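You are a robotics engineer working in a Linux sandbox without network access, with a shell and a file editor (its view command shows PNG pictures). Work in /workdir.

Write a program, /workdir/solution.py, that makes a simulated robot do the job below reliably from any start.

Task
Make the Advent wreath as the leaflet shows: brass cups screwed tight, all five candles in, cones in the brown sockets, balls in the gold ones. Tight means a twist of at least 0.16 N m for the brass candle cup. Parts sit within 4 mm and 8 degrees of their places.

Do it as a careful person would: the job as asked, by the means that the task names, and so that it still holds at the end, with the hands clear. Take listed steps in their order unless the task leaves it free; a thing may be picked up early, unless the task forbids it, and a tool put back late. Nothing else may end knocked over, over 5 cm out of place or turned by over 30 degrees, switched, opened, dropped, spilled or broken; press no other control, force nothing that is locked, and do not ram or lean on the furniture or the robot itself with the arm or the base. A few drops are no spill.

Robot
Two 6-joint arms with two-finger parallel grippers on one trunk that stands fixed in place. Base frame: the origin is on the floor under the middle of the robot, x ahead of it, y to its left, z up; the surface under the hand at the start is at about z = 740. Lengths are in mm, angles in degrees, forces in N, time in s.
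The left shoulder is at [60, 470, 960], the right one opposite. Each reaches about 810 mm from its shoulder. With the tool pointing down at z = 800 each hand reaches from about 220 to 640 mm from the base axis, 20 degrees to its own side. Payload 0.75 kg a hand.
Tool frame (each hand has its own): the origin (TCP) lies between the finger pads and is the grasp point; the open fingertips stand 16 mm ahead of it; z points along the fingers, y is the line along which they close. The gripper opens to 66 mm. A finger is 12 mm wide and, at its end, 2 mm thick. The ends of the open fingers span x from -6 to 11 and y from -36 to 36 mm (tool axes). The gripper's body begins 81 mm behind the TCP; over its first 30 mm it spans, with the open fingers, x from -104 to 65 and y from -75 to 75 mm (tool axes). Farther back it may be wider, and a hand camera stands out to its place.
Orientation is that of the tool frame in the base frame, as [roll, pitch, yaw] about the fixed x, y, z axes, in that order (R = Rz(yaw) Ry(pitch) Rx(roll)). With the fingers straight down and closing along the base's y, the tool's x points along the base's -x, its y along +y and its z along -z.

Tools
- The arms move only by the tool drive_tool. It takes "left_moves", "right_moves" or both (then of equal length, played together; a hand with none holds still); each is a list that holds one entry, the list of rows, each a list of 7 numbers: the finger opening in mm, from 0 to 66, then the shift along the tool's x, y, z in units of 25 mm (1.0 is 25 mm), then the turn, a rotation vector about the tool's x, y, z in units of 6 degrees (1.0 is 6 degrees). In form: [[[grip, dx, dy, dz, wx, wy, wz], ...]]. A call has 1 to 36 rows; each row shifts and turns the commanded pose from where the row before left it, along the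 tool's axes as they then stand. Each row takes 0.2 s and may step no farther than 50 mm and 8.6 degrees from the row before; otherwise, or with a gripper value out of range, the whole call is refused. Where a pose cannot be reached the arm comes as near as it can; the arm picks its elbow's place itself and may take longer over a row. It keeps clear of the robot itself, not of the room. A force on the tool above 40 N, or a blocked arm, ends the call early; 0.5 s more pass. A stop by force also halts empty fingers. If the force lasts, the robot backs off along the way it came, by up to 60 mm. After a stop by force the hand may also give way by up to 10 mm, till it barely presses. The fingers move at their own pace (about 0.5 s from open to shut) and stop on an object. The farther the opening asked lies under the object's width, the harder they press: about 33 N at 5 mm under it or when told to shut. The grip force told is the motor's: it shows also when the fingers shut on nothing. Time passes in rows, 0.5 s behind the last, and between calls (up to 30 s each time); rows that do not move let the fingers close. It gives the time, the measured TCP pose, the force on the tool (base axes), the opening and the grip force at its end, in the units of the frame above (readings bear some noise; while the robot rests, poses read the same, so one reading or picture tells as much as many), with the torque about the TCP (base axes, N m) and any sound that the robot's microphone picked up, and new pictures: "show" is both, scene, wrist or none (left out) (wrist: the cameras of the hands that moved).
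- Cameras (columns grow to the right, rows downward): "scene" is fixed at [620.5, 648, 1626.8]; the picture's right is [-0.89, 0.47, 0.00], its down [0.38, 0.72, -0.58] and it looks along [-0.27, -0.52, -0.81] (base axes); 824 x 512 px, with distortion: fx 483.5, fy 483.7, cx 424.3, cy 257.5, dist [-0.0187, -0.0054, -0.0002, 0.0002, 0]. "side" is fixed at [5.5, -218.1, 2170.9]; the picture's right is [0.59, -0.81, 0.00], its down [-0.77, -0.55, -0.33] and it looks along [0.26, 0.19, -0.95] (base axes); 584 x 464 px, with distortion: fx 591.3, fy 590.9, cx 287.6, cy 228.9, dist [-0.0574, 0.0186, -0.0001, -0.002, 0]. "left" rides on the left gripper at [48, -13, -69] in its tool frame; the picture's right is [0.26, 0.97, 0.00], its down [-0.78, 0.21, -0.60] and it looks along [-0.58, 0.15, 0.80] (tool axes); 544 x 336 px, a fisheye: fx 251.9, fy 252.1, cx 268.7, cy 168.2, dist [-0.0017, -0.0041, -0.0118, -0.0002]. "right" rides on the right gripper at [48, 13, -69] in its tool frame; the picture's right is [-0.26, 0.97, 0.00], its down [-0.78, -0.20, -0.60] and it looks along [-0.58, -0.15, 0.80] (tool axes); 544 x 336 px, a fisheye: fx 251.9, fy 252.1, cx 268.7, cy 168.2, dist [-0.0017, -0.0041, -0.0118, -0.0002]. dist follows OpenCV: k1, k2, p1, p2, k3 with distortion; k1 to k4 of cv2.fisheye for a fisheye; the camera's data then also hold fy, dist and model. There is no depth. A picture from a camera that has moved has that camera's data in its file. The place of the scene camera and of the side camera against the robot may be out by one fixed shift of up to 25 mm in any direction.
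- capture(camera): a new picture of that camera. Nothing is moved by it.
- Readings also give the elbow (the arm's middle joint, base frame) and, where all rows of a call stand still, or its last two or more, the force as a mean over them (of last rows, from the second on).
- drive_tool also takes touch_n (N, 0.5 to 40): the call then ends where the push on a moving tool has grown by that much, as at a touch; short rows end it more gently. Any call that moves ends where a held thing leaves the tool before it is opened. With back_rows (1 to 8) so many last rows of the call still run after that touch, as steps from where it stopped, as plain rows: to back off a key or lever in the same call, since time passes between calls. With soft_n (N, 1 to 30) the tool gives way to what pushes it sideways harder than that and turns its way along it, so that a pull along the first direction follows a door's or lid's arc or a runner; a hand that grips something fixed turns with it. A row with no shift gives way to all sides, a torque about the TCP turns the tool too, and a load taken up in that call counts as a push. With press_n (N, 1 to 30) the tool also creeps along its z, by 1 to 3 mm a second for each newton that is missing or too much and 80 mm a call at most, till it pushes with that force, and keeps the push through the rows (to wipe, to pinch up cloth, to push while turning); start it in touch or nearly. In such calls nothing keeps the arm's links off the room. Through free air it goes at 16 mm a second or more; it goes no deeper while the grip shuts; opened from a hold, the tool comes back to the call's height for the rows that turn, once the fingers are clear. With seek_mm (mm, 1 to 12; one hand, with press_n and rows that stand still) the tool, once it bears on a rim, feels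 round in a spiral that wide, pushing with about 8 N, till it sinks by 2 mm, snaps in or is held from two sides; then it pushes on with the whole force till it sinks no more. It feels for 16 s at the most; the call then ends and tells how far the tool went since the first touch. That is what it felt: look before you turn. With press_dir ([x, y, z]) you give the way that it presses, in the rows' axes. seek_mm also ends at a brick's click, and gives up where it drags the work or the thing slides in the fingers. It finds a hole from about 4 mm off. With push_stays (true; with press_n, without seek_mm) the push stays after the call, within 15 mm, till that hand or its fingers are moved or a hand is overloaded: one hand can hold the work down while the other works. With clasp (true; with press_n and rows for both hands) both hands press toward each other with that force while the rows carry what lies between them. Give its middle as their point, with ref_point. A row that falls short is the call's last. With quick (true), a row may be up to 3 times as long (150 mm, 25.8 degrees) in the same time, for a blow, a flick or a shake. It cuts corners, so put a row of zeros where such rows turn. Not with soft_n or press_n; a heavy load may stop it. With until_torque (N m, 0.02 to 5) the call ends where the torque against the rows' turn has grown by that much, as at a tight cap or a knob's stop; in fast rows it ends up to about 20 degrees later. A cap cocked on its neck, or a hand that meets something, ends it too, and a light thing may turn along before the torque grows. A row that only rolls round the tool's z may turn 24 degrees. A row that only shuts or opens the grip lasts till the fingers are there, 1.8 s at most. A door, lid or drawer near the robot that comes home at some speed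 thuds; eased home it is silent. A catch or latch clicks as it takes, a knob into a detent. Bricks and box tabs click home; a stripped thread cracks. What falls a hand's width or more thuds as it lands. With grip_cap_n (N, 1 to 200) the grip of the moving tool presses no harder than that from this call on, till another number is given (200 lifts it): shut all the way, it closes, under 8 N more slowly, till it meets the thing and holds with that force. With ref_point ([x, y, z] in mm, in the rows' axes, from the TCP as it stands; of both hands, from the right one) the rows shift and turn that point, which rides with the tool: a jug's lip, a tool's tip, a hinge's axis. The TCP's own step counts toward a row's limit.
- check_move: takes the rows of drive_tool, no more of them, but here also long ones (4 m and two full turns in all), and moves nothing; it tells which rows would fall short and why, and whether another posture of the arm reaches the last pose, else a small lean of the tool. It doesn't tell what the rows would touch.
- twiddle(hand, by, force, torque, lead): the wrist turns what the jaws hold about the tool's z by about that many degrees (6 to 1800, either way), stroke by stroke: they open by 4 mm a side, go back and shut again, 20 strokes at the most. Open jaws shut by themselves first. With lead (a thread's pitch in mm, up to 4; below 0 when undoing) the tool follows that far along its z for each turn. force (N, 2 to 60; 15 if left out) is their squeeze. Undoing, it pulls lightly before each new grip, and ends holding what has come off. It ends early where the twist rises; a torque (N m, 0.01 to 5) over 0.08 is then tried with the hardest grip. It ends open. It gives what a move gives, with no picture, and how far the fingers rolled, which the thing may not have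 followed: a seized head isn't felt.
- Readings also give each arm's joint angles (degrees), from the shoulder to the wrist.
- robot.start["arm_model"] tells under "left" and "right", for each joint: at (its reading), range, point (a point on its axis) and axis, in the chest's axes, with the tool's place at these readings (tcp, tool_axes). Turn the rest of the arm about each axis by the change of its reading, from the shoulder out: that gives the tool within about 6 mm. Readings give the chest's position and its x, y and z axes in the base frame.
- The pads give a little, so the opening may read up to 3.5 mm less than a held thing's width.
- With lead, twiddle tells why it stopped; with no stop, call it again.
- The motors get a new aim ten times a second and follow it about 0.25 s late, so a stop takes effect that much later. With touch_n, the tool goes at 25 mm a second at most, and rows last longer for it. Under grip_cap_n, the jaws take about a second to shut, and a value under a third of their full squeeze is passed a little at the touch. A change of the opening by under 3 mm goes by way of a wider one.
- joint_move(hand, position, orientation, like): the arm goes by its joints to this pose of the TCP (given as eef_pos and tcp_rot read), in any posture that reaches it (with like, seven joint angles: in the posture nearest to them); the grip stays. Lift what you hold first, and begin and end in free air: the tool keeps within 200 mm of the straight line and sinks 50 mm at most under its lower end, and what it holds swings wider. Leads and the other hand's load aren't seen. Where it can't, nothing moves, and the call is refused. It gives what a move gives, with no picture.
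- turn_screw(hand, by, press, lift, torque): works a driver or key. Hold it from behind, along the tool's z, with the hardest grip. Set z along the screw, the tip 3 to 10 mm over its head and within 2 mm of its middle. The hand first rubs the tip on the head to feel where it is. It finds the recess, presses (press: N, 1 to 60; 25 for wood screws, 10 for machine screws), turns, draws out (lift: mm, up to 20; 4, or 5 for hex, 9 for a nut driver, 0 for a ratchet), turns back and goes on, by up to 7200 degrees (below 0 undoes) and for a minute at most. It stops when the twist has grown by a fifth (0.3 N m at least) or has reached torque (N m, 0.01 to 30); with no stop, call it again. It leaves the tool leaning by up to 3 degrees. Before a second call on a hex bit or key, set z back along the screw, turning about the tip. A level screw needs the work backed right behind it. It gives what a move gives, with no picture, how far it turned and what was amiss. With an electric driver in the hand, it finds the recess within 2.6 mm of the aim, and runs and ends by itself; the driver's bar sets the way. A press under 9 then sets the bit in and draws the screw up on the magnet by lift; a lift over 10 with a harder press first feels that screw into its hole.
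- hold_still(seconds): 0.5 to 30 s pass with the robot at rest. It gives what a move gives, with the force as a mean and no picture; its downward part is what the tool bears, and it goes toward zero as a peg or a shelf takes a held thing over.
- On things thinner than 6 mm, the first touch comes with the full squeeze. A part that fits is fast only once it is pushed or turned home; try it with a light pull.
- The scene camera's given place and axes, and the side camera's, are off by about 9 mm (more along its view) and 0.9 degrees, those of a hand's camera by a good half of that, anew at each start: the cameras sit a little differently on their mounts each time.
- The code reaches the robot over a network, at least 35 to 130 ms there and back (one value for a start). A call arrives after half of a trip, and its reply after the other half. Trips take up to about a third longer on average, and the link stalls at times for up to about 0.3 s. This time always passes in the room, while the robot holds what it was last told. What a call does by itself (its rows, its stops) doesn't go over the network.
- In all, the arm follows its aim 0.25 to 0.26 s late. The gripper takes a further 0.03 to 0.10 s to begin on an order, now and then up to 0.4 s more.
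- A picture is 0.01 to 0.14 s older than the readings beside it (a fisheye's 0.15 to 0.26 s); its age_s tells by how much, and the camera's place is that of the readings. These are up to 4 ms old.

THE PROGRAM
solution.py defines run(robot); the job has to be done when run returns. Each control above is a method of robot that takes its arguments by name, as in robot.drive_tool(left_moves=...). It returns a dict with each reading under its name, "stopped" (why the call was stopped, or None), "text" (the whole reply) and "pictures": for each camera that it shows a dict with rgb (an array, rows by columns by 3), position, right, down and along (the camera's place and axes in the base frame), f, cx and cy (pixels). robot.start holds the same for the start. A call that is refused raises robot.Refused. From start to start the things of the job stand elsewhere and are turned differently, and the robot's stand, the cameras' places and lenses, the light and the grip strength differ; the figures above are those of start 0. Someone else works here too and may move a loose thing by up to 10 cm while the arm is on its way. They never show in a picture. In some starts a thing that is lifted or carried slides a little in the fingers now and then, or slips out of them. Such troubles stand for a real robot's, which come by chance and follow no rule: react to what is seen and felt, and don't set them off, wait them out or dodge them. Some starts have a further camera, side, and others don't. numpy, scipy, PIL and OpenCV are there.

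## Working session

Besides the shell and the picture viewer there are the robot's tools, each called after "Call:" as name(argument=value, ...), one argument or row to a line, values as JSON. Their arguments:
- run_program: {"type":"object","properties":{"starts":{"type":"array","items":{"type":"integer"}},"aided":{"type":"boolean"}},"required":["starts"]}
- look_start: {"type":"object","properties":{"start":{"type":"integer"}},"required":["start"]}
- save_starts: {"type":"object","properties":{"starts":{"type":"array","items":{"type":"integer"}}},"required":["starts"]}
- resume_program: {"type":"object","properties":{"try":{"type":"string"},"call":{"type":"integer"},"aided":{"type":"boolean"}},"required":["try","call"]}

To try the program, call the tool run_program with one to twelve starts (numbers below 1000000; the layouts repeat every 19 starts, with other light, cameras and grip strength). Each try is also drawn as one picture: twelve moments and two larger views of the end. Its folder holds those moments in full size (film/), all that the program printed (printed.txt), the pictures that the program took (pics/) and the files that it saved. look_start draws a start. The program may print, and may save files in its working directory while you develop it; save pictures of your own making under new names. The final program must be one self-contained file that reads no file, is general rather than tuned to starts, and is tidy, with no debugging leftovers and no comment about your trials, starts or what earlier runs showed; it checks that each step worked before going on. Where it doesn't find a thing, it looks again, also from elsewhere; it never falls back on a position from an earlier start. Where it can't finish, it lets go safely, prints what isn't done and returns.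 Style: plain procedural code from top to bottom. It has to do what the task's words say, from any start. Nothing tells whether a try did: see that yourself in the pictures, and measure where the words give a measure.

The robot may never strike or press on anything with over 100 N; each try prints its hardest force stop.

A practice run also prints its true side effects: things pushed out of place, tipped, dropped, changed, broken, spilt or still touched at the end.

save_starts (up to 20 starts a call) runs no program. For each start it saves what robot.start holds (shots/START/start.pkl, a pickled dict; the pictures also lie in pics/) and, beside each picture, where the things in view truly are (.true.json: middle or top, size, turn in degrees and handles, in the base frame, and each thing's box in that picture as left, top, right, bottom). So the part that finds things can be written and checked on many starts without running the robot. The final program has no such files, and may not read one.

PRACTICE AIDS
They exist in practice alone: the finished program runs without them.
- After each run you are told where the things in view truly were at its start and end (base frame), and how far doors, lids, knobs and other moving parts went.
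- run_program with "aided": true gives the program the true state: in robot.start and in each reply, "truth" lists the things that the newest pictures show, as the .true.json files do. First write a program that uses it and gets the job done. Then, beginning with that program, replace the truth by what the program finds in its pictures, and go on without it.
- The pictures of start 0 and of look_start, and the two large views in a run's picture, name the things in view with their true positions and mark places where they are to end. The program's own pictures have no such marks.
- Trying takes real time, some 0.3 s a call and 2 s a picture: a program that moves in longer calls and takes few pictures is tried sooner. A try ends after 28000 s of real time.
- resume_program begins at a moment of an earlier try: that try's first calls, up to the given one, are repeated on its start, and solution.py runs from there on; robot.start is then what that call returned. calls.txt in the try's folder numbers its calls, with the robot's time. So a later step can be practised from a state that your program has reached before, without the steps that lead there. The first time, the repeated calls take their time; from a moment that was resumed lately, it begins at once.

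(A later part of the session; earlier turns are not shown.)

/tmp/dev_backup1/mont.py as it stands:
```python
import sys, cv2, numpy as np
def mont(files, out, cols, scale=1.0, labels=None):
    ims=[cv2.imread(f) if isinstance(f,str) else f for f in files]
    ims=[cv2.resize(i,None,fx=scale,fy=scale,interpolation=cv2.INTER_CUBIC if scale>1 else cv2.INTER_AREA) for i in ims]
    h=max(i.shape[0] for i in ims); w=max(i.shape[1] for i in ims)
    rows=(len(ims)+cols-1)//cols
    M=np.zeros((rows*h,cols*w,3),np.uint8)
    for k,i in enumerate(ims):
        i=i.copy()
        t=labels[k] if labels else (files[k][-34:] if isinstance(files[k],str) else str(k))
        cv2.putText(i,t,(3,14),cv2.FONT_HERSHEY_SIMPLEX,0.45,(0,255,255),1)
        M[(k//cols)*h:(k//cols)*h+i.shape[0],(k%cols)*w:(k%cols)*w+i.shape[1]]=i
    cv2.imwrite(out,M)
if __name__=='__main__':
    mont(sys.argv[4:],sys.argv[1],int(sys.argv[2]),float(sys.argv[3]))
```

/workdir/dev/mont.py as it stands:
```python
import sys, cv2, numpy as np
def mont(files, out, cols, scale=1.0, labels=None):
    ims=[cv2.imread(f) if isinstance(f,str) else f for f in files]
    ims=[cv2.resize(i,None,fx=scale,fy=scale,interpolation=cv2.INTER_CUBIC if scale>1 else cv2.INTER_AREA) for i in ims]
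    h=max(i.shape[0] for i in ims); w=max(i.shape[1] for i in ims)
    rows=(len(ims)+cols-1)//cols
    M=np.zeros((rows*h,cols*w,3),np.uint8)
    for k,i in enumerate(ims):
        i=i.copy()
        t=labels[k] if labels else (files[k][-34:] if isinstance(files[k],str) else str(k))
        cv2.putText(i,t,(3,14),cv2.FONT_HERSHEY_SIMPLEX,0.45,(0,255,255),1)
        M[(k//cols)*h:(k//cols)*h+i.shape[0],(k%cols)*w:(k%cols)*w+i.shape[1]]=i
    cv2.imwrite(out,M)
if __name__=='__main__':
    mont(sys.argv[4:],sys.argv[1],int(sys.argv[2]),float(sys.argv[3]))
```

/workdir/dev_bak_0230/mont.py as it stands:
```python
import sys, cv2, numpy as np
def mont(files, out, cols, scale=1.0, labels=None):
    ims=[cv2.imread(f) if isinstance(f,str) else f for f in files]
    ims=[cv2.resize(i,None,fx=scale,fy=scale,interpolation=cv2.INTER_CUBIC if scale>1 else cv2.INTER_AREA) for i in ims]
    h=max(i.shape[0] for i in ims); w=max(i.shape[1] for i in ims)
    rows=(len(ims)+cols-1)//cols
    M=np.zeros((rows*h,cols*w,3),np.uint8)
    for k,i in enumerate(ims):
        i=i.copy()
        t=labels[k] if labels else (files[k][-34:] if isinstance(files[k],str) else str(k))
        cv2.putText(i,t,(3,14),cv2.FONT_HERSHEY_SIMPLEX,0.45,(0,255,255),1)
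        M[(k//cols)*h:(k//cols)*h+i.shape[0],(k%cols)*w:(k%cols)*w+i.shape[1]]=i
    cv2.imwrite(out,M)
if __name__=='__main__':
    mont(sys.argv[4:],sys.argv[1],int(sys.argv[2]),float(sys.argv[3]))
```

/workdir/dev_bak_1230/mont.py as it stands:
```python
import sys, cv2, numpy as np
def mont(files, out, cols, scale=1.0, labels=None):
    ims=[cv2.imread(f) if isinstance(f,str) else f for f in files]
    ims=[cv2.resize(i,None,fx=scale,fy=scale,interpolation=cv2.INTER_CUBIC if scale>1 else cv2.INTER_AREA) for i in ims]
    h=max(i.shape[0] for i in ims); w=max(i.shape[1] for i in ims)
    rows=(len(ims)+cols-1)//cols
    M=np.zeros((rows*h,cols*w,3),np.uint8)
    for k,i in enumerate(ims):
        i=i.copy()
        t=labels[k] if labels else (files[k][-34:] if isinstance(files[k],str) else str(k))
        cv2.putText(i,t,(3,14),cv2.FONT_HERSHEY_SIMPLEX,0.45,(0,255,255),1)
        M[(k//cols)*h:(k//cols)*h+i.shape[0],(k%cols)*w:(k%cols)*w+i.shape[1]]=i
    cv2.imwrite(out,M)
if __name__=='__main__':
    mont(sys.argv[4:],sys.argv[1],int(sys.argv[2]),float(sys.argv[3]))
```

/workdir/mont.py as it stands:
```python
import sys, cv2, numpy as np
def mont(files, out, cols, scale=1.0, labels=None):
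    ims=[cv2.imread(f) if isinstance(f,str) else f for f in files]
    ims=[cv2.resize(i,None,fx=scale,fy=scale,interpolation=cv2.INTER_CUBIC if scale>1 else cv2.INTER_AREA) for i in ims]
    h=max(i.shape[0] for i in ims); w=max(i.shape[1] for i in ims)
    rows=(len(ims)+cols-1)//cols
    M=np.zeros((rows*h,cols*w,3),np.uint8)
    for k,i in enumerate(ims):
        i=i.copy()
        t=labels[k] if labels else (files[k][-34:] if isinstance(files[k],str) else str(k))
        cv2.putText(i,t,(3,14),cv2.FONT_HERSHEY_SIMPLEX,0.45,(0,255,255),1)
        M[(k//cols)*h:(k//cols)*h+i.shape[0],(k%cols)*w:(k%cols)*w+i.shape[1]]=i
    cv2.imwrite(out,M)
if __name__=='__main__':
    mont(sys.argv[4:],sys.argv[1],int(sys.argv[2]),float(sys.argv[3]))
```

```bash
cd /workdir; sed -n 1500,2231p solution.py
```

```text
        if len(spots) < 4 and gaps[i] > room / 2 and all(np.linalg.norm(points[i] - s) > 70 for s in spots):
            spots.append(points[i])
    return spots


def rests(hand, kind, tilts, ignore=()):
    """Poses in which a hand might leave a part on the bare table."""
    return [resting(kind, point, heading, tilt) for tilt in tilts
            for point in clear_spots(hand, 60 + 0.25 * SHAPE[kind][-1][1] * (1 + (tilt > 0)), ignore)
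            for heading in range(0, 360, 30 if tilt else 360)]


def at_rest(goal):
    """Where a part that is let go in this pose ends."""
    return goal if tilt_of(goal) > 45 else new_part(goal["kind"], np.r_[goal["p"][:2], TABLE])


def shifts(thing, tilts, ignore=()):
    """The ways to lay a part down anew at one of these tilts, as pairs of merit and route, the best first."""
    ways = []
    for hand in SIDE:
        grasps = [(angle, grasp[0]) for angle in SHIFT_ANGLES
                  for grasp in [choose_grasp(hand, thing, angle, ignore, skew=True)] if grasp]
        for goal in rests(hand, thing["kind"], tilts, (thing, *ignore)) if grasps else ():
            way = best_of((min(worth, landing[0]) - abs(abs(angle) - tilt_of(thing)) / 20, (hand, thing, angle, goal))
                          for angle, worth in grasps
                          for landing in [choose_grasp(hand, goal, angle, (thing, *ignore))] if landing)
            ways += [way] if way else []
    return sorted(ways, key=lambda way: -way[0])


def best_shift(things, places):
    """A way to lay an awkward part down anew so that a route opens, or so that it can be stood up next;
    failing that, one that takes it out of a tight spot or nearer upright."""
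    for thing in things:
        upright = [tilt for tilt in SHIFT_TILTS[thing["kind"]] if tilt < 45]
        ways = []
        for tilts in (upright, SHIFT_TILTS[thing["kind"]][len(upright):]):
            found = shifts(thing, tilts)
            ways += [way for _, way in found]
            for some in (found[:3], found[3:12], found[12:]):
                ends = [at_rest(way[3]) for _, way in some]
                route = best_route(ends, places)
                if route:
                    return next(way for (_, way), end in zip(some, ends) if end is route[1])
        if ways and tilt_of(ways[0][3]) < min(45, tilt_of(thing) - 30):
            return ways[0]
        for way in ways if upright and not standing(thing) else ():
            if any(worth > 6 for worth, _ in shifts(way[3], upright, (thing,))):
                return way
        cramped = all((choose_grasp(hand, thing, angle) or [0])[0] < 6 for hand in SIDE for angle in SHIFT_ANGLES)
        if ways and (cramped or tilt_of(ways[0][3]) < tilt_of(thing) - 30):
            return ways[0]
    return None


# ---------------------------------------------------------------- picking up and putting in

# Sideways offsets (mm) for one try after another at a hole that the part does not enter.
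SEARCH = [(0, 0), (-0.5, 0), (-1, 0), (0.5, 0), (0, 1), (0, -1), (0, 0), (-1.5, 1), (-1.5, -1), (1.5, 1), (1.5, -1),
          (-2.5, 0), (0, 0), (1.5, 0)]
# How far (mm) the long parts can slide down between the pads and still be held.
LONG_SLIDES = {"pillar": (7, 14, 21, 28), "candle": (12, 24, 36, 48)}


def fit_afresh(views, thing, outline):
    """This outline or a clearly better one, of a part that rests or leans near there in any way."""
    kind = thing["kind"]
    guesses = [guess for tilt in TILTS[kind] for guess in candidates(views, kind, tilt, 3)
               if np.linalg.norm(middle_of(guess) - middle_of(thing)) < 40]
    fits = [fit_resting(views, guess, 3, close=True) for guess in guesses]
    best = max([outline] + [f for f in fits if f["share"] > max(0.6, outline["share"] + 0.2)], key=lambda f: f["share"])
    fits = [fit_leaning(views, guess, best) for guess in (thing, *guesses) if best["share"] < 0.7]
    if kind == "cup" and not astray([thing]):       # seen along its axis, it might as well be a fallen ball
        fits = [f for f in fits if f and abs(unit(views[0]["c"] - f["p"]) @ f["axis"]) < 0.95]
    return max(filter(None, [best] + fits), key=lambda f: f["share"])


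def locate(hand, thing, off_by):
    """Look at a part from close by and correct its pose; from the first look it may prove to lie quite otherwise."""
    view, kind = look(hand), thing["kind"]
    views = [with_depth(view, thing)]
    if kind in PICKS and not standing(thing):
        found = fit_lying(views, thing, off_by, (70, 86, 97, 111, 135, 180))
    else:
        found = fit_resting(views, thing, off_by, close=True)
    if found["share"] < 0.6 and off_by > 5 and thing["place"] is None:
        found = fit_afresh(views, thing, found)
    if found["share"] < 0.45 or found["count"] < 20:
        WORLD["refuted"].append(dict(thing))
        raise Trouble("a %s is not where it was thought to be" % kind)
    thing.update(p=found["p"], axis=found["axis"])


def fit_held(hand, view, slide, swing, turn=0.0, sunk=0.0, above=-1.0):
    """Fit the held part, which may have slid (mm) and swung (degrees) between the pads;
    the fit begins with the part turned and sunk by so much."""
    thing, R = held_part(hand, view["tool"]), view["tool"][1]
    kind, axes = thing["kind"], np.kron(np.eye(2), R)
    if ARM[hand]["width"] < GRIP[kind][2] / 4:
        ARM[hand]["held"] = None
        raise Trouble("a part slipped out of the %s hand" % hand)
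    axis = from_vector(np.radians(turn) * R[:, 1]) @ thing["axis"]
    foot = thing["p"] + GRIP[kind][0] * (thing["axis"] - axis) - sunk * axis[2] * axis
    lean = swing if kind in PICKS else min(swing, 1.0)
    found = fit_part([view], new_part(kind, foot, axis),
                     axes @ doubt([slide, min(slide, 1.0), slide], [lean, swing, lean]) @ axes.T,
                     max(2.0, 1.3 * slide), above, "rose" if kind == "candle" else None)
    sides, end = (found["good"][found["label"] == label] for label in (1, 2))
    found["whole"] = kind not in PICKS or (sides.sum() > 0.6 * len(sides) + 1 and end.sum() > 0.5 * len(end) + 1)
    return found


def clearly_better(found, than):
    return found["count"] > 1.15 * than["count"] + 5


def fit_sunk(hand, view, found):
    """This fit or a clearly better one, of a long part that has slid far down between the pads."""
    fits = [fit_held(hand, view, 5.0, 6.0, sunk=sunk) for sunk in LONG_SLIDES.get(ARM[hand]["held"]["kind"], ())]
    return max([found] + [f for f in fits if clearly_better(f, found)], key=lambda f: f["count"])


def take_held(hand, view, found):
    p, R = view["tool"]
    ARM[hand]["held"].update(p=R.T @ (found["p"] - p), axis=R.T @ found["axis"])


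def measure_held(hand, view, over_table=False):
    """See how the part lies in the fingers; returns whether all of it, with its stem, was made out."""
    pick, fits = ARM[hand]["held"]["kind"] in PICKS, [fit_held(hand, view, 1.5, 3.0)]
    if over_table or not pick:
        fits.append(fit_sunk(hand, view, fit_held(hand, view, 7.0, 10.0)))
    if over_table and not fits[0]["whole"]:
        fits += [fit_held(hand, view, 3.0, 8.0, turn) for turn in (-12, 12, -24, 24, -36, 36)]
    other = max(fits, key=lambda f: (f["whole"], f["count"]))
    found = other if other["whole"] > fits[0]["whole"] or clearly_better(other, fits[0]) else fits[0]
    if found["whole"]:
        take_held(hand, view, found)
    return found["whole"]


def watch_held(hand, view):
    """Over the ring, where a pick's stem hardly shows: follow a slide of the held part; returns whether it has moved."""
    kind = ARM[hand]["held"]["kind"]
    if kind == "candle":
        return not measure_held(hand, view)
    still, slid, swung = (fit_held(hand, view, *freedom) for freedom in ((0.1, 0.15), (7.0, 0.15), (7.0, 10.0)))
    found = fit_sunk(hand, view, swung if kind not in PICKS and clearly_better(swung, slid) else slid)
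    if clearly_better(found, still):
        take_held(hand, view, found)
    return clearly_better(found, still) or (swung["whole"] and clearly_better(swung, still))


def lacks_wick(view, pillar):
    """Whether this picture shows the upper end of a standing pillar, and no wick on it."""
    top = pillar["p"] + SHAPE["pillar"][-1][1] * pillar["axis"]
    if not standing(pillar) or unit(view["c"] - top)[2] < 0.6:
        return False
    X, Y = np.meshgrid(*[np.arange(-12, 12.1, 0.5)] * 2)
    light = np.log(sample(view["image"], project(view, top + np.stack([X, Y, 0 * X], -1))).mean(2) + 12)
    thin_and_dark = cv2.morphologyEx(cv2.GaussianBlur(light, (0, 0), 0.8), cv2.MORPH_BLACKHAT, np.ones((7, 7), np.uint8))
    return thin_and_dark[8:-8, 8:-8].max() < 0.07


def hover_over(hand, thing, R):
    """Bring the open fingers near a part and see just where it is."""
    park(OTHER[hand])
    travel(hand, hover_point(thing, R), R, opening(hand, thing, reachable(hand, grip_point(thing, R), R)))
    locate(hand, thing, 7)


def close_in(hand, thing, R):
    """Bring the open fingers round a part, aiming by the hand's camera."""
    if np.linalg.norm(hover_point(thing, R) - ARM[hand]["p"]) > 5:
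        move(hand, hover_point(thing, R), R, step=15)
    move(hand, grip_point(thing, R) - 3 * R[:, 2], R, step=15)
    locate(hand, thing, 2.5)
    if np.linalg.norm(grip_point(thing, R) - ARM[hand]["p"]) > 14:
        raise Trouble("the fingers did not get round a %s" % thing["kind"])
    settle(hand, np.zeros(3), grip_point(thing, R), across=1.2, height=2.0)


def pick_up(hand, thing, angle, skew=False):
    """Grip and lift a part; returns False if it proves to be turned otherwise than thought, which needs another plan."""
    arm, kind = ARM[hand], thing["kind"]
    R, expected = choose_grasp(hand, thing, angle, skew=skew)[1], thing["axis"]
    hover_over(hand, thing, R)
    if kind == "pillar" and lacks_wick(arm["view"], thing):
        thing.update(p=thing["p"] + SHAPE[kind][-1][1] * thing["axis"], axis=-thing["axis"], place=None)
    if thing["axis"] @ expected < np.cos(np.radians(10)):
        thing["surprises"] = thing.get("surprises", 0) + 1
        if thing["surprises"] < 4:
            return False
    close_in(hand, thing, R)
    p, R = here(hand)
    height, width = hold_on(thing, R)
    drive(hand, [arm["q"]], 0, rest=3)
    if abs(arm["width"] - width) > (14 if kind == "cup" and not standing(thing) else 6):
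        raise Trouble("the fingers did not close well on a %s" % kind)
    axis = unit(R.T @ thing["axis"] * ([0, 1, 0] if angle == ENDWISE else [1, kind in PICKS, 1]))
    middle = R.T @ (thing["p"] + height * thing["axis"] - p) * [1, 0, 1]
    arm["held"] = {"kind": kind, "p": middle - height * axis, "axis": axis, "angle": angle}
    forget(thing)
    rise(hand, 45, step=12)
    return True


def holding(hand, foot, R, axis=UP):
    """The tool pose near this attitude that holds the part along this axis with its foot at this point."""
    held = ARM[hand]["held"]
    for _ in range(2):
        R = from_vector(np.cross(R @ held["axis"], axis)) @ R
    return foot - R @ held["p"], R


def see_ring(view, off_by=4.0):
    """Fit the ring in this picture and take over its pose; returns whether it was seen."""
    found = fit([with_depth(view)], ring_edges, *WORLD["ring"], doubt([off_by, off_by, 1.0], [0.3, 0.3, off_by / 4]),
                (max(5, 3 * off_by), max(4, 2 * off_by), 4, 3))
    if found["share"] < 0.5 or found["count"] < 25:
        return False
    set_ring(found["p"], found["R"])
    view["ring"] = found["p"], found["R"]
    return True


def look_for_ring(hand):
    """Find the ring again from high above."""
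    centre = WORLD["ring"][0]
    yaw = bearing(hand, centre)
    reach = min(np.linalg.norm((centre - shoulder(hand))[:2]) - 130, 470)
    travel(hand, np.r_[(shoulder(hand) + reach * radial(np.radians(yaw)))[:2], 1040], pointing(yaw, 15))
    find_ring([look(hand)])


def mouth_in(view, kind, place):
    """The middle of a place's mouth, as this posture of the arm sees it."""
    p, R = view["ring"]
    return p + R @ (MOUTH[kind] * UP + (0 if place == CENTRE else PLACES[place]))


def landmarks(hand, place, pose):
    """How much of the ring near a place the hand's camera would see from this tool pose."""
    view, (p, R) = ARM[hand]["view"], pose
    points = np.array([spot(k, 30) for k in range(13)])
    uv = project(view, view["tool"][0] + (points - p) @ R @ view["tool"][1].T)
    return sample(view["free"], uv[None])[0] @ (60 / (60 + np.linalg.norm(points - spot(place, 30), axis=1)))


def choose_landing(hand, goal):
    """The tool attitude that best brings the held part into the pose of the goal: (merit, attitude), or None."""
    held, options = ARM[hand]["held"], []
    clearance = clearance_gauge(hand, narrow(held, np.eye(3)))
    angle = ENDWISE if held["angle"] == ENDWISE else np.degrees(np.arctan2(-held["axis"][0], -held["axis"][2]))
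    for R in [R for R in attitudes(hand, goal, angle) if R @ held["axis"] @ goal["axis"] > 0]:
        p, R = holding(hand, goal["p"], R, goal["axis"])
        back, above = p - hover_distance(goal) * R[:, 2], (p + 50 * UP, R)
        worth = merit(hand, [(p, R), ((p + back) / 2, R), (back, R), above], clearance)
        if worth is not None and goal["place"] is not None:
            worth += 2 * min(2.0, landmarks(hand, goal["place"], above))
        options.append((worth, R))
    return best_of(options)


def find_rest(hand, tilts):
    """Where and how to leave the held part on the bare table, at the first of these tilts that can be had."""
    goals = rests(hand, ARM[hand]["held"]["kind"], tilts)
    for goal in goals + [dict(goal, p=goal["p"] + 10 * UP) for goal in goals]:
        if (choose_landing(hand, goal) or [0])[0] > 4:
            return goal
    raise Trouble("there is no room on the table")


def inspect_held(hand):
    """Measure a held pick over the bare table, where its dark stem shows."""
    for _ in range(2):
        goal = find_rest(hand, [0, 70])
        travel(hand, *holding(hand, goal["p"] + 35 * UP, choose_landing(hand, goal)[1], goal["axis"]))
        if measure_held(hand, look(hand), over_table=True):
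            return
    raise Trouble("the stem of the held %s does not show" % goal["kind"])


def choose_place(hand, wanted):
    """The wanted place or, if the held part cannot be brought there, another free one; with the tool's attitude."""
    kind = ARM[hand]["held"]["kind"]
    for place in sorted(set(usable(kind)) - set(mounted(kind)), key=lambda k: k != wanted):
        landing = choose_landing(hand, part_at(kind, place))
        if landing:
            return place, landing[1]
        WORLD["fell short"].append((hand, ARM[hand]["held"]["angle"], place))
    raise Trouble("the %s cannot be brought to a place" % kind)


def viewpoint(hand, place, R):
    """A pose near a place from which the camera sees the ring past the held part."""
    held, back = ARM[hand]["held"], unit(R[:, 0] * [1, 1, 0])
    above = spot(place, MOUTH[held["kind"]] + 26)
    pose, cup = holding(hand, above, R), held["kind"] == "cup"
< truncated lines 301-367 >
..., thing, arm["q"]), arm["width"] + 12))
    p, R = here(hand)
    back = p - hover_distance(thing) * R[:, 2]
    if joints_for(hand, back, R) is None:
        rise(hand, back[2] - p[2], step=15)
    else:
        move(hand, back, R, step=15)


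def check_seat(hand, thing):
    """Look whether a part that was let go sits right."""
    view = look(hand)
    see_ring(view, 8 if thing["home"] else 4)
    found = fit_seated([with_depth(view, thing)], thing)
    if found["share"] < 0.4 or not found["sits"]:
        thing["home"] = False
        raise Trouble("the %s does not sit right" % thing["kind"])


def put_in(hand, place):
    """Set the held part into a place, push it home and check that it sits."""
    held = ARM[hand]["held"]
    kind = held["kind"]
    depth = MOUTH[kind] - SEAT[kind] - THREAD * (kind == "cup")
    if kind != "candle" and not measure_held(hand, look(hand)):
        inspect_held(hand)
    times_down = 0
    for out, across in SEARCH[:5] if kind == "cup" else SEARCH:         # a cup that jams is held askew
        place, mouth = line_up(hand, place)
        aim = mouth + rot_z(ARM[hand]["q"][0]) @ [out - 0.4, across, 0]
        settle(hand, held["p"], aim + 2 * UP, across=0.8)
        lower(hand, aim, depth)
        if is_in(hand, mouth, depth):
            times_down += 1
            if kind not in PICKS or times_down > 3 or head_is_home(hand, place):
                break
        rise(hand, mouth[2] + 25 - tip_at(hand, held["p"])[2], step=8)
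        if kind in PICKS:
            inspect_held(hand)
    else:
        raise Trouble("the %s did not go into its place" % kind)
    thing = new_part(kind, spot(place, MOUTH[kind] - depth), place=place)
    let_go(hand, thing)
    check_seat(hand, thing)
    thing["home"] = kind != "cup"


def set_down(hand, goal):
    """Leave the held part on the table in the pose of the goal."""
    landing = choose_landing(hand, goal) or choose_landing(hand, goal := find_rest(hand, STEADY_TILTS[goal["kind"]]))
    travel(hand, *holding(hand, goal["p"] + 35 * UP, landing[1], goal["axis"]))
    measure_held(hand, look(hand), over_table=True)
    move(hand, *holding(hand, goal["p"] + 8 * UP, landing[1], goal["axis"]), step=8)
    lower(hand, goal["p"], 0)
    let_go(hand, at_rest(goal))


def free_hand(hand):
    """After trouble: set down what the hand holds, or else open the fingers and rise."""
    arm = ARM[hand]
    if not parked(hand):
        drive(hand, [arm["q"]], None if arm["held"] else max(arm["grip"], arm["width"] + 14), rest=1)
        rise(hand, min(70, 1030 - arm["p"][2]))
    anchor(hand)
    if arm["held"]:
        set_down(hand, find_rest(hand, STEADY_TILTS[arm["held"]["kind"]]))


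# ---------------------------------------------------------------- screwing the cups tight

SCREWER = "right"
# The twist to reach (N m), with room above the 0.16 asked, and the least that counts.
TWIST_AIM, TWIST_LEAST = 0.23, 0.2
# The squeeze (N) that the pads need to hold that twist on a cup's narrow sleeve.
FIRM_SQUEEZE = 26.0
ROLLS = np.arange(-160, 161, 10)
# The point between the fingers' ends, and how far (degrees) they turn between two spokes before they touch one.
FINGER_ENDS, SPOKE_PLAY = np.array([3.5, 0.0, 16.0]), 18.0


def free_sweep(point, ignore=None):
    """The longest range (degrees) through which the wrist can roll above a stud at this point."""
    R = pointing(bearing(SCREWER, point))
    q, above = (joints_for(SCREWER, np.r_[point[:2], TABLE + z], R) for z in (56, 110))
    if q is None or above is None or q[2] < np.radians(36):
        return 0, 0
    clearance = clearance_gauge(SCREWER, 42, (ignore,))
    blocked = [-1] + [k for k, a in enumerate(ROLLS) if clearance(np.r_[q[:5], np.radians(a)]) < 8] + [len(ROLLS)]
    first, last = max(zip(blocked, blocked[1:]), key=lambda pair: pair[1] - pair[0])
    return (ROLLS[first + 1], ROLLS[last - 1]) if last - first > 2 else (0, 0)


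def dish_pose(yaw, pitch, height, spare=0.0):
    """The tool's pose with the ends of the open fingers either side of the dish, at this height."""
    R, ends = pointing(yaw, pitch), spot(CENTRE, height + 5.5 * np.sin(np.radians(pitch)))
    return ends + spare * radial(np.radians(bearing(SCREWER, ends))) - R @ FINGER_ENDS, R


def choose_stroke(degrees):
    """How to turn the ring by all or some of this angle: the tool's first yaw, its pitch and the angle."""
    clearance, options = clearance_gauge(SCREWER, OPEN), []
    for stroke in degrees * np.array([1, 0.6, 0.3]):
        sweep = stroke + SPOKE_PLAY * np.sign(stroke)
        for yaw in np.degrees(to_vector(WORLD["ring"][1])[2]) + np.arange(45, 360, 90):
            for pitch in range(0, 25, 4):
                poses = [dish_pose(yaw + s * sweep, pitch, z) for s, z in ((1, 40), (0.5, 40), (0, 40), (0, 60))]
                worth = merit(SCREWER, poses, clearance)
                if worth is not None and all(joints_for(SCREWER, *dish_pose(yaw + s * sweep, pitch, 60, 8)) is not None
                                             for s in (0, 1)):
                    options.append((worth - pitch / 4 + 8 * stroke / degrees, (yaw, pitch, stroke)))
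    if not options:
        raise Trouble("the ring cannot be reached to turn it")
    return best_of(options)[1]


def turn_ring(degrees):
    """Put the open fingers down between the spokes and turn the ring anticlockwise by one stroke."""
    hand = SCREWER
    park(OTHER[hand])
    yaw, pitch, degrees = choose_stroke(degrees)
    sweep = degrees + SPOKE_PLAY * np.sign(degrees)
    travel(hand, *dish_pose(yaw, pitch, 60), OPEN)
    if not see_ring(look(hand)):
        raise Trouble("the ring is not where it was")
    move(hand, *dish_pose(yaw, pitch, 30), step=10)
    see_ring(look(hand), 1.0)
    for height in (26, 19, 12, 6, 1.5):
        p, R = dish_pose(yaw, pitch, height)
        settle(hand, FINGER_ENDS, p + R @ FINGER_ENDS, across=0.9, height=1.0, tries=3)
    if tip_at(hand, FINGER_ENDS)[2] - (p + R @ FINGER_ENDS)[2] < 3.5:
        follow(hand, [reachable(hand, *dish_pose(yaw + s * sweep, pitch, 1.0)) for s in np.linspace(0.05, 1, 20)])
        move(hand, *dish_pose(yaw + sweep - 8 * np.sign(degrees), pitch, 2.0))
        set_ring(WORLD["ring"][0], rot_z(np.radians(degrees)) @ WORLD["ring"][1])
    rise(hand, 50, step=10)
    if not see_ring(look(hand), 10):
        look_for_ring(hand)


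def workable(studs, degrees):
    """Those of these studs that the wrist could work on from straight above, were the ring turned so far."""
    p, R = WORLD["ring"]
    set_ring(p + 8 * radial(np.radians(bearing(SCREWER, p))) * bool(degrees), rot_z(np.radians(degrees)) @ R)
    sweeps = {k: np.ptp(free_sweep(spot(k, 0), mounted("cup").get(k))) for k in studs}
    set_ring(p, R)
    return [k for k in studs if sweeps[k] >= (220 if degrees else 160)]


def ring_turn():
    return np.degrees(to_vector(WORLD["ring"][1] @ WORLD["ring at first"].T)[2])


def handy_turn():
    """The angle, close to how the ring stood at first, at which the farthest cup is nearest to a hand."""
    def farthest(degrees):
        cups = WORLD["ring"][0] + PLACES[2::3] @ (rot_z(np.radians(degrees)) @ WORLD["ring at first"]).T
        return max(600, cdist(cups[:, :2], [shoulder(hand)[:2] for hand in SIDE]).min(1).max()) + 0.3 * abs(degrees)
    return min(range(-14, 15, 2), key=farthest)


def turn_ring_to(degrees):
    """Turn the ring in strokes till it stands at this angle from how it stood at first."""
    for _ in range(10):
        left = (degrees - ring_turn() + 180) % 360 - 180
        if abs(left) < 6:
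            return
        turn_ring(left / np.ceil(abs(left) / 64))
    raise Trouble("the ring does not turn")


def shut_on_cup(hand, width):
    set_grip(hand, 0)
    if abs(ARM[hand]["width"] - width) > 4:
        raise Trouble("the fingers did not close well on a cup")


def run_down(hand, low, high):
    """Turn a cup in strokes of the wrist till it stops; returns the twist that the wrist's own friction takes."""
    arm, turned, idle = ARM[hand], 0, [0.1]
    while turned < 1800:
        set_grip(hand, 40)
        roll(hand, low - np.degrees(arm["q"][5]), 23)
        shut_on_cup(hand, GRIP["cup"][2])
        stopped = roll(hand, high - low - 15, 12 if turned < 500 else 9, until_torque=0.12)
        turned += np.degrees(arm["q"][5]) - low
        if stopped:
            return np.mean(idle)
        idle.append(np.clip(arm["wrench"][5], 0.06, 0.13))
    raise Trouble("a cup does not take the thread")


def grip_collar(hand, cup, R):
    """Take a cup by its wide collar, where the pads hold a greater twist than on its sleeve."""
    let_go(hand, cup)
    hover_over(hand, cup, R)
    close_in(hand, cup, R)
    set_grip(hand, 52)
    settle(hand, FINGER_ENDS, np.r_[cup["p"][:2], TABLE + SEAT["cup"] + 5], height=1.2)
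    drive(hand, [ARM[hand]["q"]])
    shut_on_cup(hand, 39)


def tighten(hand, idle):
    """Turn on in small steps while pressing down; returns the greatest twist held over three of them."""
    arm, twists, held = ARM[hand], [], 0.0
    nudge(hand, np.zeros(3), arm["p"] - 2.5 * UP)
    while len(twists) < 8 and held < TWIST_AIM:
        roll(hand, 2.5, 3)
        twists.append(arm["wrench"][5] - idle)
        held = max(held, sum(twists[-3:]) / 3)
    return held


def screw_tight(cup):
    """Turn a cup home and measure its twist."""
    hand, arm = SCREWER, ARM[SCREWER]
    low, high = free_sweep(cup["p"], cup)
    down = pointing(bearing(hand, cup["p"]))
    for _ in range(3):
        now = np.degrees(arm["q"][5]) if np.linalg.norm(arm["p"] - cup["p"]) < 150 else 0
        R = down @ rot_z(np.radians(np.clip(now, low, high)))
        hover_over(hand, cup, R)
        close_in(hand, cup, R)
        idle = run_down(hand, low, high)
        twist = tighten(hand, idle) if arm["squeeze"] > FIRM_SQUEEZE else 0.0
        if twist < TWIST_LEAST:
            grip_collar(hand, cup, down @ rot_z(np.radians((low + high) / 2 - 10)))
            twist = tighten(hand, idle)
        let_go(hand, cup)
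        if twist >= TWIST_LEAST:
            cup["home"] = True
            return check_seat(hand, cup)
    raise Trouble("a cup does not get tight")


# ---------------------------------------------------------------- the job

STEPS = ("cup", "pillar", "cone", "ball", "candle")
NAMES = {"cup": "brass cups screwed tight", "pillar": "pillar candle in the dish", "cone": "cones in the brown sockets",
         "ball": "balls in the gold sockets", "candle": "red candles in the cups"}


def carry(route, kind):
    if route is None:
        WORLD["band"] = BARE_BAND
        raise Trouble("no loose %s is within reach" % kind)
    hand, thing, angle, goal = route
    if not pick_up(hand, thing, angle, skew=goal["place"] is None):
        return
    if goal["place"] is None:
        set_down(hand, goal)
    else:
        put_in(hand, goal["place"])


def bring_round(degrees):
    """Turn the ring, and look again if that may have carried a loose part along."""
    carried = astray([t for kind in STEPS for t in loose(kind)])
    turn_ring_to(degrees)
    if carried:
        survey()


def next_cup():
    """Screw a cup tight, or bring one to a stud, or turn the ring to bring studs within reach."""
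    studs = workable(unfinished("cup"), 0)
    for stud in studs:
        if stud in mounted("cup"):
            return screw_tight(mounted("cup")[stud])
    for cups in (astray(loose("cup")), loose("cup") if studs else []):
        route = best_route(cups, studs) or best_shift(cups, studs or BELONGS["cup"])
        if route:
            return carry(route, "cup")
    if studs:
        return carry(None, "cup")
    turn = max(range(-180, 181, 15), key=lambda a: (len(workable(unfinished("cup"), a)), -abs(a)))
    if not turn:
        raise Trouble("no stud can be brought within reach")
    bring_round(ring_turn() + turn)


def next_part(kind):
    """Fill the place farthest from the loose parts, or else lay an awkward part down anew."""
    parts, supplier = mounted(kind), shoulder("left" if kind in PICKS else "right")
    places = [k for k in unfinished(kind) if k in usable(kind)]
    for place in sorted(places, key=lambda k: (k not in parts, -np.linalg.norm(spot(k, 0) - supplier))):
        route = relayed_route(kind, place, 18) or relayed_route(kind, place, 6)
        if route:
            return carry(route, kind)
    carry(best_shift(loose(kind), places) or best_shift(loose(kind), usable(kind)), kind)


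def recover(trouble):
    """Free the hands and look at everything again."""
    print("Trouble:", trouble)
    WORLD["failures"] += [(hand, *here(hand)) for hand in SIDE if not parked(hand)]
    for hand in SIDE:
        free_hand(hand)
    survey()


def next_action(abandoned):
    """Do what comes next by the leaflet; returns False when nothing is left."""
    steps = [kind for kind in STEPS if kind not in abandoned and set(unfinished(kind)) & set(usable(kind))]
    WORLD["step"] = steps[0] if steps else None
    if WORLD["step"] == "cup":
        next_cup()
    elif abs(ring_turn()) > 22 and "turn" not in abandoned and not mounted("pillar"):
        WORLD["step"] = "turn"
        bring_round(handy_turn())
    elif steps:
        next_part(steps[0])
    else:
        return False
    return True


def assemble():
    """Work through the leaflet, looking again after each trouble and once more at the end.
    A step is given up after seven troubles with no headway."""
    troubles, trouble, checked, fewest = [], None, False, np.inf
    for _ in range(150):
        missing = sum(len(unfinished(kind)) for kind in STEPS)
        if missing < fewest:
            troubles, fewest = [step for step in troubles if step != WORLD["step"]], missing
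        try:
            if trouble:
                recover(trouble)
                trouble = None
            if next_action([step for step in troubles if troubles.count(step) >= 7]):
                checked = False
            elif checked:
                return
            else:
                survey()
                checked = True
        except Exception as error:          # whatever went wrong, free the hands and look again
            trouble = error
            troubles.append(WORLD["step"])
            if troubles.count(WORLD["step"]) > 9:
                return


def withdraw(hand):
    """Leave the hand empty and clear of the work."""
    for _ in range(3):
        try:
            free_hand(hand)
            return park(hand)
        except Exception as trouble:
            print("Trouble:", trouble)


def run(robot):
    begin(robot)
    try:
        calibrate()
        WORLD.update({"ring at first": WORLD["ring"][1], "wall": WORLD["ring"][0][1] - WALL_FROM_RING})
        survey()
        assemble()
    except Exception as trouble:
        print("Trouble:", trouble)
    for hand in SIDE:
        withdraw(hand)
    for kind in STEPS:
        if unfinished(kind):
            print("Not done: %s (%d missing)" % (NAMES[kind], len(unfinished(kind))))
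```

```bash
cd /workdir; sed -n 1795,1872p solution.py; P=runs/038_start420/pics; python3 dev/mont.py v/f420a.png 3 0.95 $P/884_right.png $P/890_right.png $P/898_right.png $P/909_right.png $P/916_right.png $P/946_right.png $P/953_right.png $P/980_right.png $P/998_right.png $P/1005_right.png $P/1014_right.png $P/1019_right.png
```

```text
def viewpoint(hand, place, R):
    """A pose near a place from which the camera sees the ring past the held part."""
    held, back = ARM[hand]["held"], unit(R[:, 0] * [1, 1, 0])
    above = spot(place, MOUTH[held["kind"]] + 26)
    pose, cup = holding(hand, above, R), held["kind"] == "cup"
    aside = holding(hand, above + (4 * UP - 25 * back if cup else 45 * UP + 70 * back), R)
    if cup or landmarks(hand, place, pose) < 1.3:
        return pose if merit(hand, [aside], clearance_gauge(hand, 30, held=held)) is None else aside
    return pose


def line_up(hand, place):
    """Bring the held part upright just above a place; returns the place and its mouth."""
    kind, inspected = ARM[hand]["held"]["kind"], False
    for _ in range(4):
        place, R = choose_place(hand, place)
        travel(hand, *viewpoint(hand, place, R))
        view = look(hand)
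        if watch_held(hand, view) and kind in PICKS and not inspected:
            inspect_held(hand)
            inspected = True
        elif see_ring(view):
            mouth = mouth_in(view, kind, place)
            p, R = holding(hand, mouth + 20 * UP, R)
            travel(hand, p, R) if np.linalg.norm(p - ARM[hand]["p"]) > 50 else move(hand, p, R, step=15)
            move(hand, *holding(hand, mouth + 7 * UP, R), step=8)
            view = look(hand)
            watch_held(hand, view)
            return place, mouth_in(view, kind, place) if see_ring(view, 1.0) else mouth
        else:
            look_for_ring(hand)
    raise Trouble("the %s could not be lined up with its place" % kind)


def lower(hand, point, depth):
    """Lower the held part in short steps to this point and up to so much deeper, till it bears on something."""
    foot, push = ARM[hand]["held"]["p"], 2.5
    reached = point[2] - tip_at(hand, foot)[2]
    while reached < depth + 5 and push < 8:
        nudge(hand, foot, point - (reached + 3) * UP, step=4, push=push)
        before, reached = reached, point[2] - tip_at(hand, foot)[2]
        push = 2.5 if reached > before + 1 else push + 3 + 3 * (ARM[hand]["wrench"][2] > 4.5)


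def head_is_home(hand, place):
    """Whether the held pick's head shows just where it is when the stem has gone inside the socket, not beside it."""
    view, kind = look(hand), ARM[hand]["held"]["kind"]
    found = max((fit_held(hand, view, 3.0, 10.0, turn, above=23) for turn in (0, -20, 20)), key=lambda f: f["count"])
    if not see_ring(view, 1.5):
        return True
    off = found["p"] + MIDDLE[kind] * (found["axis"] - UP) - mouth_in(view, kind, place) + (MOUTH[kind] - SEAT[kind]) * UP
    return found["share"] > 0.56 and np.hypot(off[0], off[1]) < 4


def is_in(hand, mouth, depth):
    """Whether the held part has gone to the bottom of the hole at this mouth."""
    held, pressed = ARM[hand]["held"], here(hand)
    kind = held["kind"]
    if kind == "cup":
        watch_held(hand, look(hand))
    miss = min((p + R @ held["p"] - mouth for p, R in (pressed, here(hand))), key=lambda miss: miss[2])
    return min(0.68 * depth, 11) < -miss[2] < depth + 4 and np.hypot(miss[0], miss[1]) < (3.5 if kind == "cup" else 6)


def let_go(hand, thing):
    """Open the fingers and draw back from a part."""
    arm = ARM[hand]
    arm["held"] = None
    forget(thing)
    WORLD["things"].append(thing)
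    drive(hand, [arm["q"]], rest=1)
    set_grip(hand, max(opening(hand, thing, arm["q"]), arm["width"] + 12))
    p, R = here(hand)
    back = p - hover_distance(thing) * R[:, 2]
    if joints_for(hand, back, R) is None:
        rise(hand, back[2] - p[2], step=15)
    else:
        move(hand, back, R, step=15)
```

View /workdir/v/f420a.png

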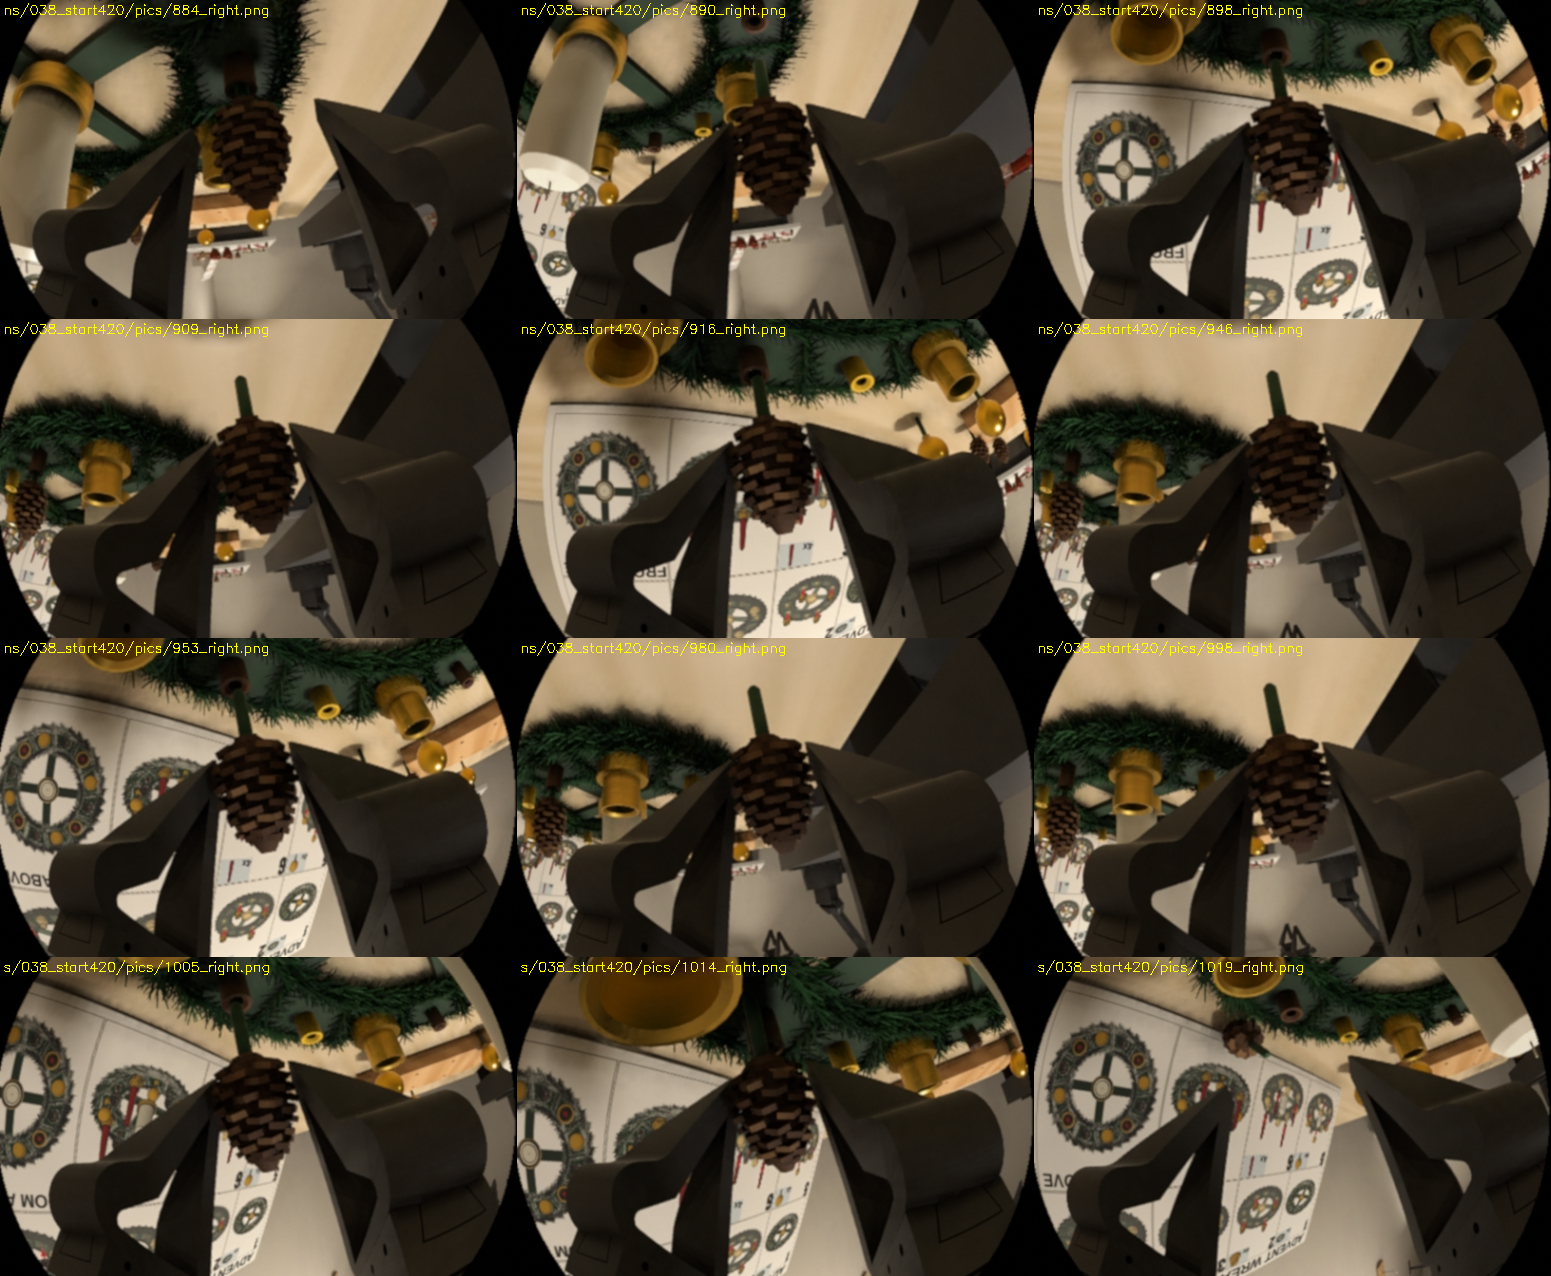

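```bash
cd /workdir/dev; cat rp.py; cat r8.py; cat r13.py | head -60; cat ed.py; cat final.py | head -60
```

```text
import sys,glob,json,pickle,cv2,numpy as np
import solution_final as S
from solution_final import *
from mont import mont
def setup(run,start):
    st=pickle.load(open(f'/workdir/shots/{start}/start.pkl','rb'))
    class Rb:
        start=st
        class Refused(Exception): pass
        def joint_move(self,**k): raise self.Refused()
    begin(Rb())
    WORLD.update(sightings=[], calibration=np.zeros(24), run=run)
    pics=sorted(glob.glob(f'/workdir/runs/{run}/pics/*.json'),key=lambda p:int(p.split('/')[-1].split('_')[0]))
    pics=[p.split('/')[-1][:-5] for p in pics if '/000_' not in p]
    for k,n in enumerate(pics[:18]): add_sighting(view(n),first=k%9==0)
    print('misfit',WORLD['misfit']); return pics
def view(n,width=66):
    hand=n.split('_')[1]; f=f"/workdir/runs/{WORLD['run']}/pics/{n}"
    j=json.load(open(f+'.json')); j['rgb']=cv2.imread(f+'.png')[:,:,::-1].copy()
    C=Rotation.from_matrix(np.array([j['right'],j['down'],j['along']]).T).as_matrix()
    mp,mR=ARM[hand]['mount']; R=C@mR.T; p=np.array(j['position'])-R@mp
    q=inverse(hand,p,R); a=ARM[hand]; a['q']=q; a['width']=width; a['p'],a['R']=forward(hand,q+a['offset'])
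    return make_view(hand,j,q,width)
def overlay(v,fits=(),s=1):
    im=cv2.resize(v['image'].astype(np.uint8)[:,:,::-1],None,fx=s,fy=s,interpolation=cv2.INTER_CUBIC)
    im=np.ascontiguousarray((255*(im/255.)**.7).astype(np.uint8))
    for F in fits:
        for p,g in zip(F['uv'],F['good']): cv2.circle(im,tuple(int(x) for x in np.round((p+.5)*s-.5)),1,(255,255,0) if g else (0,0,255),-1)
    return im
def grab(hand,thing):
    p,R=here(hand); kind=thing['kind']; height,width=hold_on(thing,R)
    axis = unit(R.T @ thing["axis"] * [1, kind in PICKS, 1])
    middle = R.T @ (thing["p"] + height * thing["axis"] - p) * [1, 0, 1]
    ARM[hand]["held"] = {"kind": kind, "p": middle - height * axis, "axis": axis, "angle": 0}
import glob,json,numpy as np,sys
for d in sorted(sum([glob.glob(f'/workdir/runs/{r}_*') for r in sys.argv[1:]],[])):
    pics=sorted(glob.glob(d+'/pics/*.json'),key=lambda p:int(p.split('/')[-1].split('_')[0]))[4+32:-14]
    N=[int(p.split('/')[-1].split('_')[0]) for p in pics]; H=[p.split('_')[-1][0] for p in pics]; P=np.array([json.load(open(p))['position'] for p in pics])
    tries=[i for i in range(len(P)-1) if H[i]==H[i+1] and N[i+1]-N[i] in(4,5) and np.linalg.norm((P[i+1]-P[i])[:2])<35 and 8<P[i,2]-P[i+1,2]<27]
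    groups=[]
    for i in tries:
        if groups and i-groups[-1][-1]<=5 and np.linalg.norm((P[i]-P[groups[-1][-1]])[:2])<40: groups[-1].append(i)
        else: groups.append([i])
    print(d[-10:],len(groups),' '.join((H[g[0]].upper() if P[g[0]+1,2]>930 else H[g[0]])+str(len(g)) for g in groups))
from rp import *
import io,contextlib,copy
def scores(views):
    xs, ys = np.arange(100.0, 800, 5), np.arange(-740.0, 700, 5)
    layers = [top_view(view, "timber", xs, ys, TABLE + 28) for view in views]
    timber = sum(colour for colour, _ in layers) / (sum(seen for _, seen in layers) + 0.1)
    around = np.stack([*np.meshgrid(np.arange(-32, 33) * 5.0, np.arange(-32, 33) * 5.0, indexing="ij")], -1); out=[]
    for name in BOXES:
        length, width, _=BOXES[name]; best = []
        for yaw in np.radians(np.arange(0, 180, 3)):
            gap = (np.abs(around @ rot_z(yaw)[:2, :2]) - [length / 2, width / 2]).max(-1)
            inside, border = gap < 0, (gap > 0) & (gap < 20)
            score = cv2.filter2D(timber, -1, np.float32(inside / inside.sum() - border / border.sum()), borderType=cv2.BORDER_CONSTANT)
            best.append((score[:,ys>0].max(),score[:,ys<0].max()))
        out.append(f'{name} kernel on block/rack {np.max(best,0).round(3)}')
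    return out
for d in sorted(glob.glob(f'/workdir/runs/{sys.argv[1]}_*')):
    s=int(d.split('start')[1])
    with contextlib.redirect_stdout(io.StringIO()): pics=setup(d.split('/')[-1],s)
    print(s,*scores([view(n) for n in pics[18:32]]))
def sub(f,a,b):
    s=open(f).read(); assert s.count(a)==1,(f,a,s.count(a)); open(f,'w').write(s.replace(a,b))
def cut(f,a,b,new):
    s=open(f).read(); i=s.index(a); j=s.index(b,i+1) if b else len(s); open(f,'w').write(s[:i]+new+s[j:])
import glob,re,os,subprocess,ast
os.chdir('/workdir/dev')
src=''.join(open(f).read() for f in sorted(glob.glob('p[1-8]_*.py')))
out=[]
for l in src.split('\n'):
    s=l.strip()
    if s.startswith('DEBUG') or '; DEBUG(' in s or ': DEBUG(' in s or s=='before = ARM[hand]["held"]["p"]': continue
    out.append(l.replace(' + DEBUG_SKIP()',''))
src='\n'.join(out)
src=re.sub(r'\n{4,}','\n\n\n',src).rstrip()+'\n'
assert 'DEBUG' not in src and 'TRUTH' not in src
ast.parse(src)
open('/workdir/solution.py','w').write(src)
open('/workdir/dev/solution_final.py','w').write(src)
# unused locals / undefined names
import symtable,builtins
top=symtable.symtable(src,'solution.py','exec'); known={s.get_name() for s in top.get_symbols() if s.is_assigned() or s.is_imported() or s.is_namespace()}|set(dir(builtins))
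tree=ast.parse(src); loads={n.id for n in ast.walk(tree) if isinstance(n,ast.Name) and isinstance(n.ctx,ast.Load)}
def walk(t):
    for s in t.get_symbols():
        if s.is_global() and s.is_referenced() and s.get_name() not in known: print('UNDEFINED',s.get_name(),t.get_name())
    for c in t.get_children(): walk(c)
walk(top)
print('unused globals',[n for n in known-set(dir(builtins))-loads if n!='run'])
for fn in tree.body:
    if isinstance(fn,ast.FunctionDef):
        st={n.id for n in ast.walk(fn) if isinstance(n,ast.Name) and isinstance(n.ctx,ast.Store)}|{a.arg for a in fn.args.args}
        ld={n.id for n in ast.walk(fn) if isinstance(n,ast.Name) and isinstance(n.ctx,ast.Load)}
        if st-ld-{'_'}: print('unused in',fn.name,st-ld-{'_'})
print(len(src.split('\n')),'lines; longest',max(map(len,src.split('\n'))))
```

Call:
save_starts(
  starts=[420,421,422,423,424,425,426,427,428,429,430,431],
)

```text
shots/420: start.pkl, pics/000_scene.true.json, pics/000_right.true.json, pics/000_left.true.json, pics/000_side.true.json
shots/421: start.pkl, pics/000_scene.true.json, pics/000_right.true.json, pics/000_left.true.json, pics/000_side.true.json
shots/422: start.pkl, pics/000_scene.true.json, pics/000_right.true.json, pics/000_left.true.json, pics/000_side.true.json
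shots/423: start.pkl, pics/000_scene.true.json, pics/000_right.true.json, pics/000_left.true.json, pics/000_side.true.json
shots/424: start.pkl, pics/000_scene.true.json, pics/000_right.true.json, pics/000_left.true.json, pics/000_side.true.json
shots/425: start.pkl, pics/000_scene.true.json, pics/000_right.true.json, pics/000_left.true.json, pics/000_side.true.json
shots/426: start.pkl, pics/000_scene.true.json, pics/000_right.true.json, pics/000_left.true.json, pics/000_side.true.json
shots/427: start.pkl, pics/000_scene.true.json, pics/000_right.true.json, pics/000_left.true.json, pics/000_side.true.json
shots/428: start.pkl, pics/000_scene.true.json, pics/000_right.true.json, pics/000_left.true.json, pics/000_side.true.json
shots/429: start.pkl, pics/000_scene.true.json, pics/000_right.true.json, pics/000_left.true.json, pics/000_side.true.json
shots/430: start.pkl, pics/000_scene.true.json, pics/000_right.true.json, pics/000_left.true.json, pics/000_side.true.json
shots/431: start.pkl, pics/000_scene.true.json, pics/000_right.true.json, pics/000_left.true.json, pics/000_side.true.json
```

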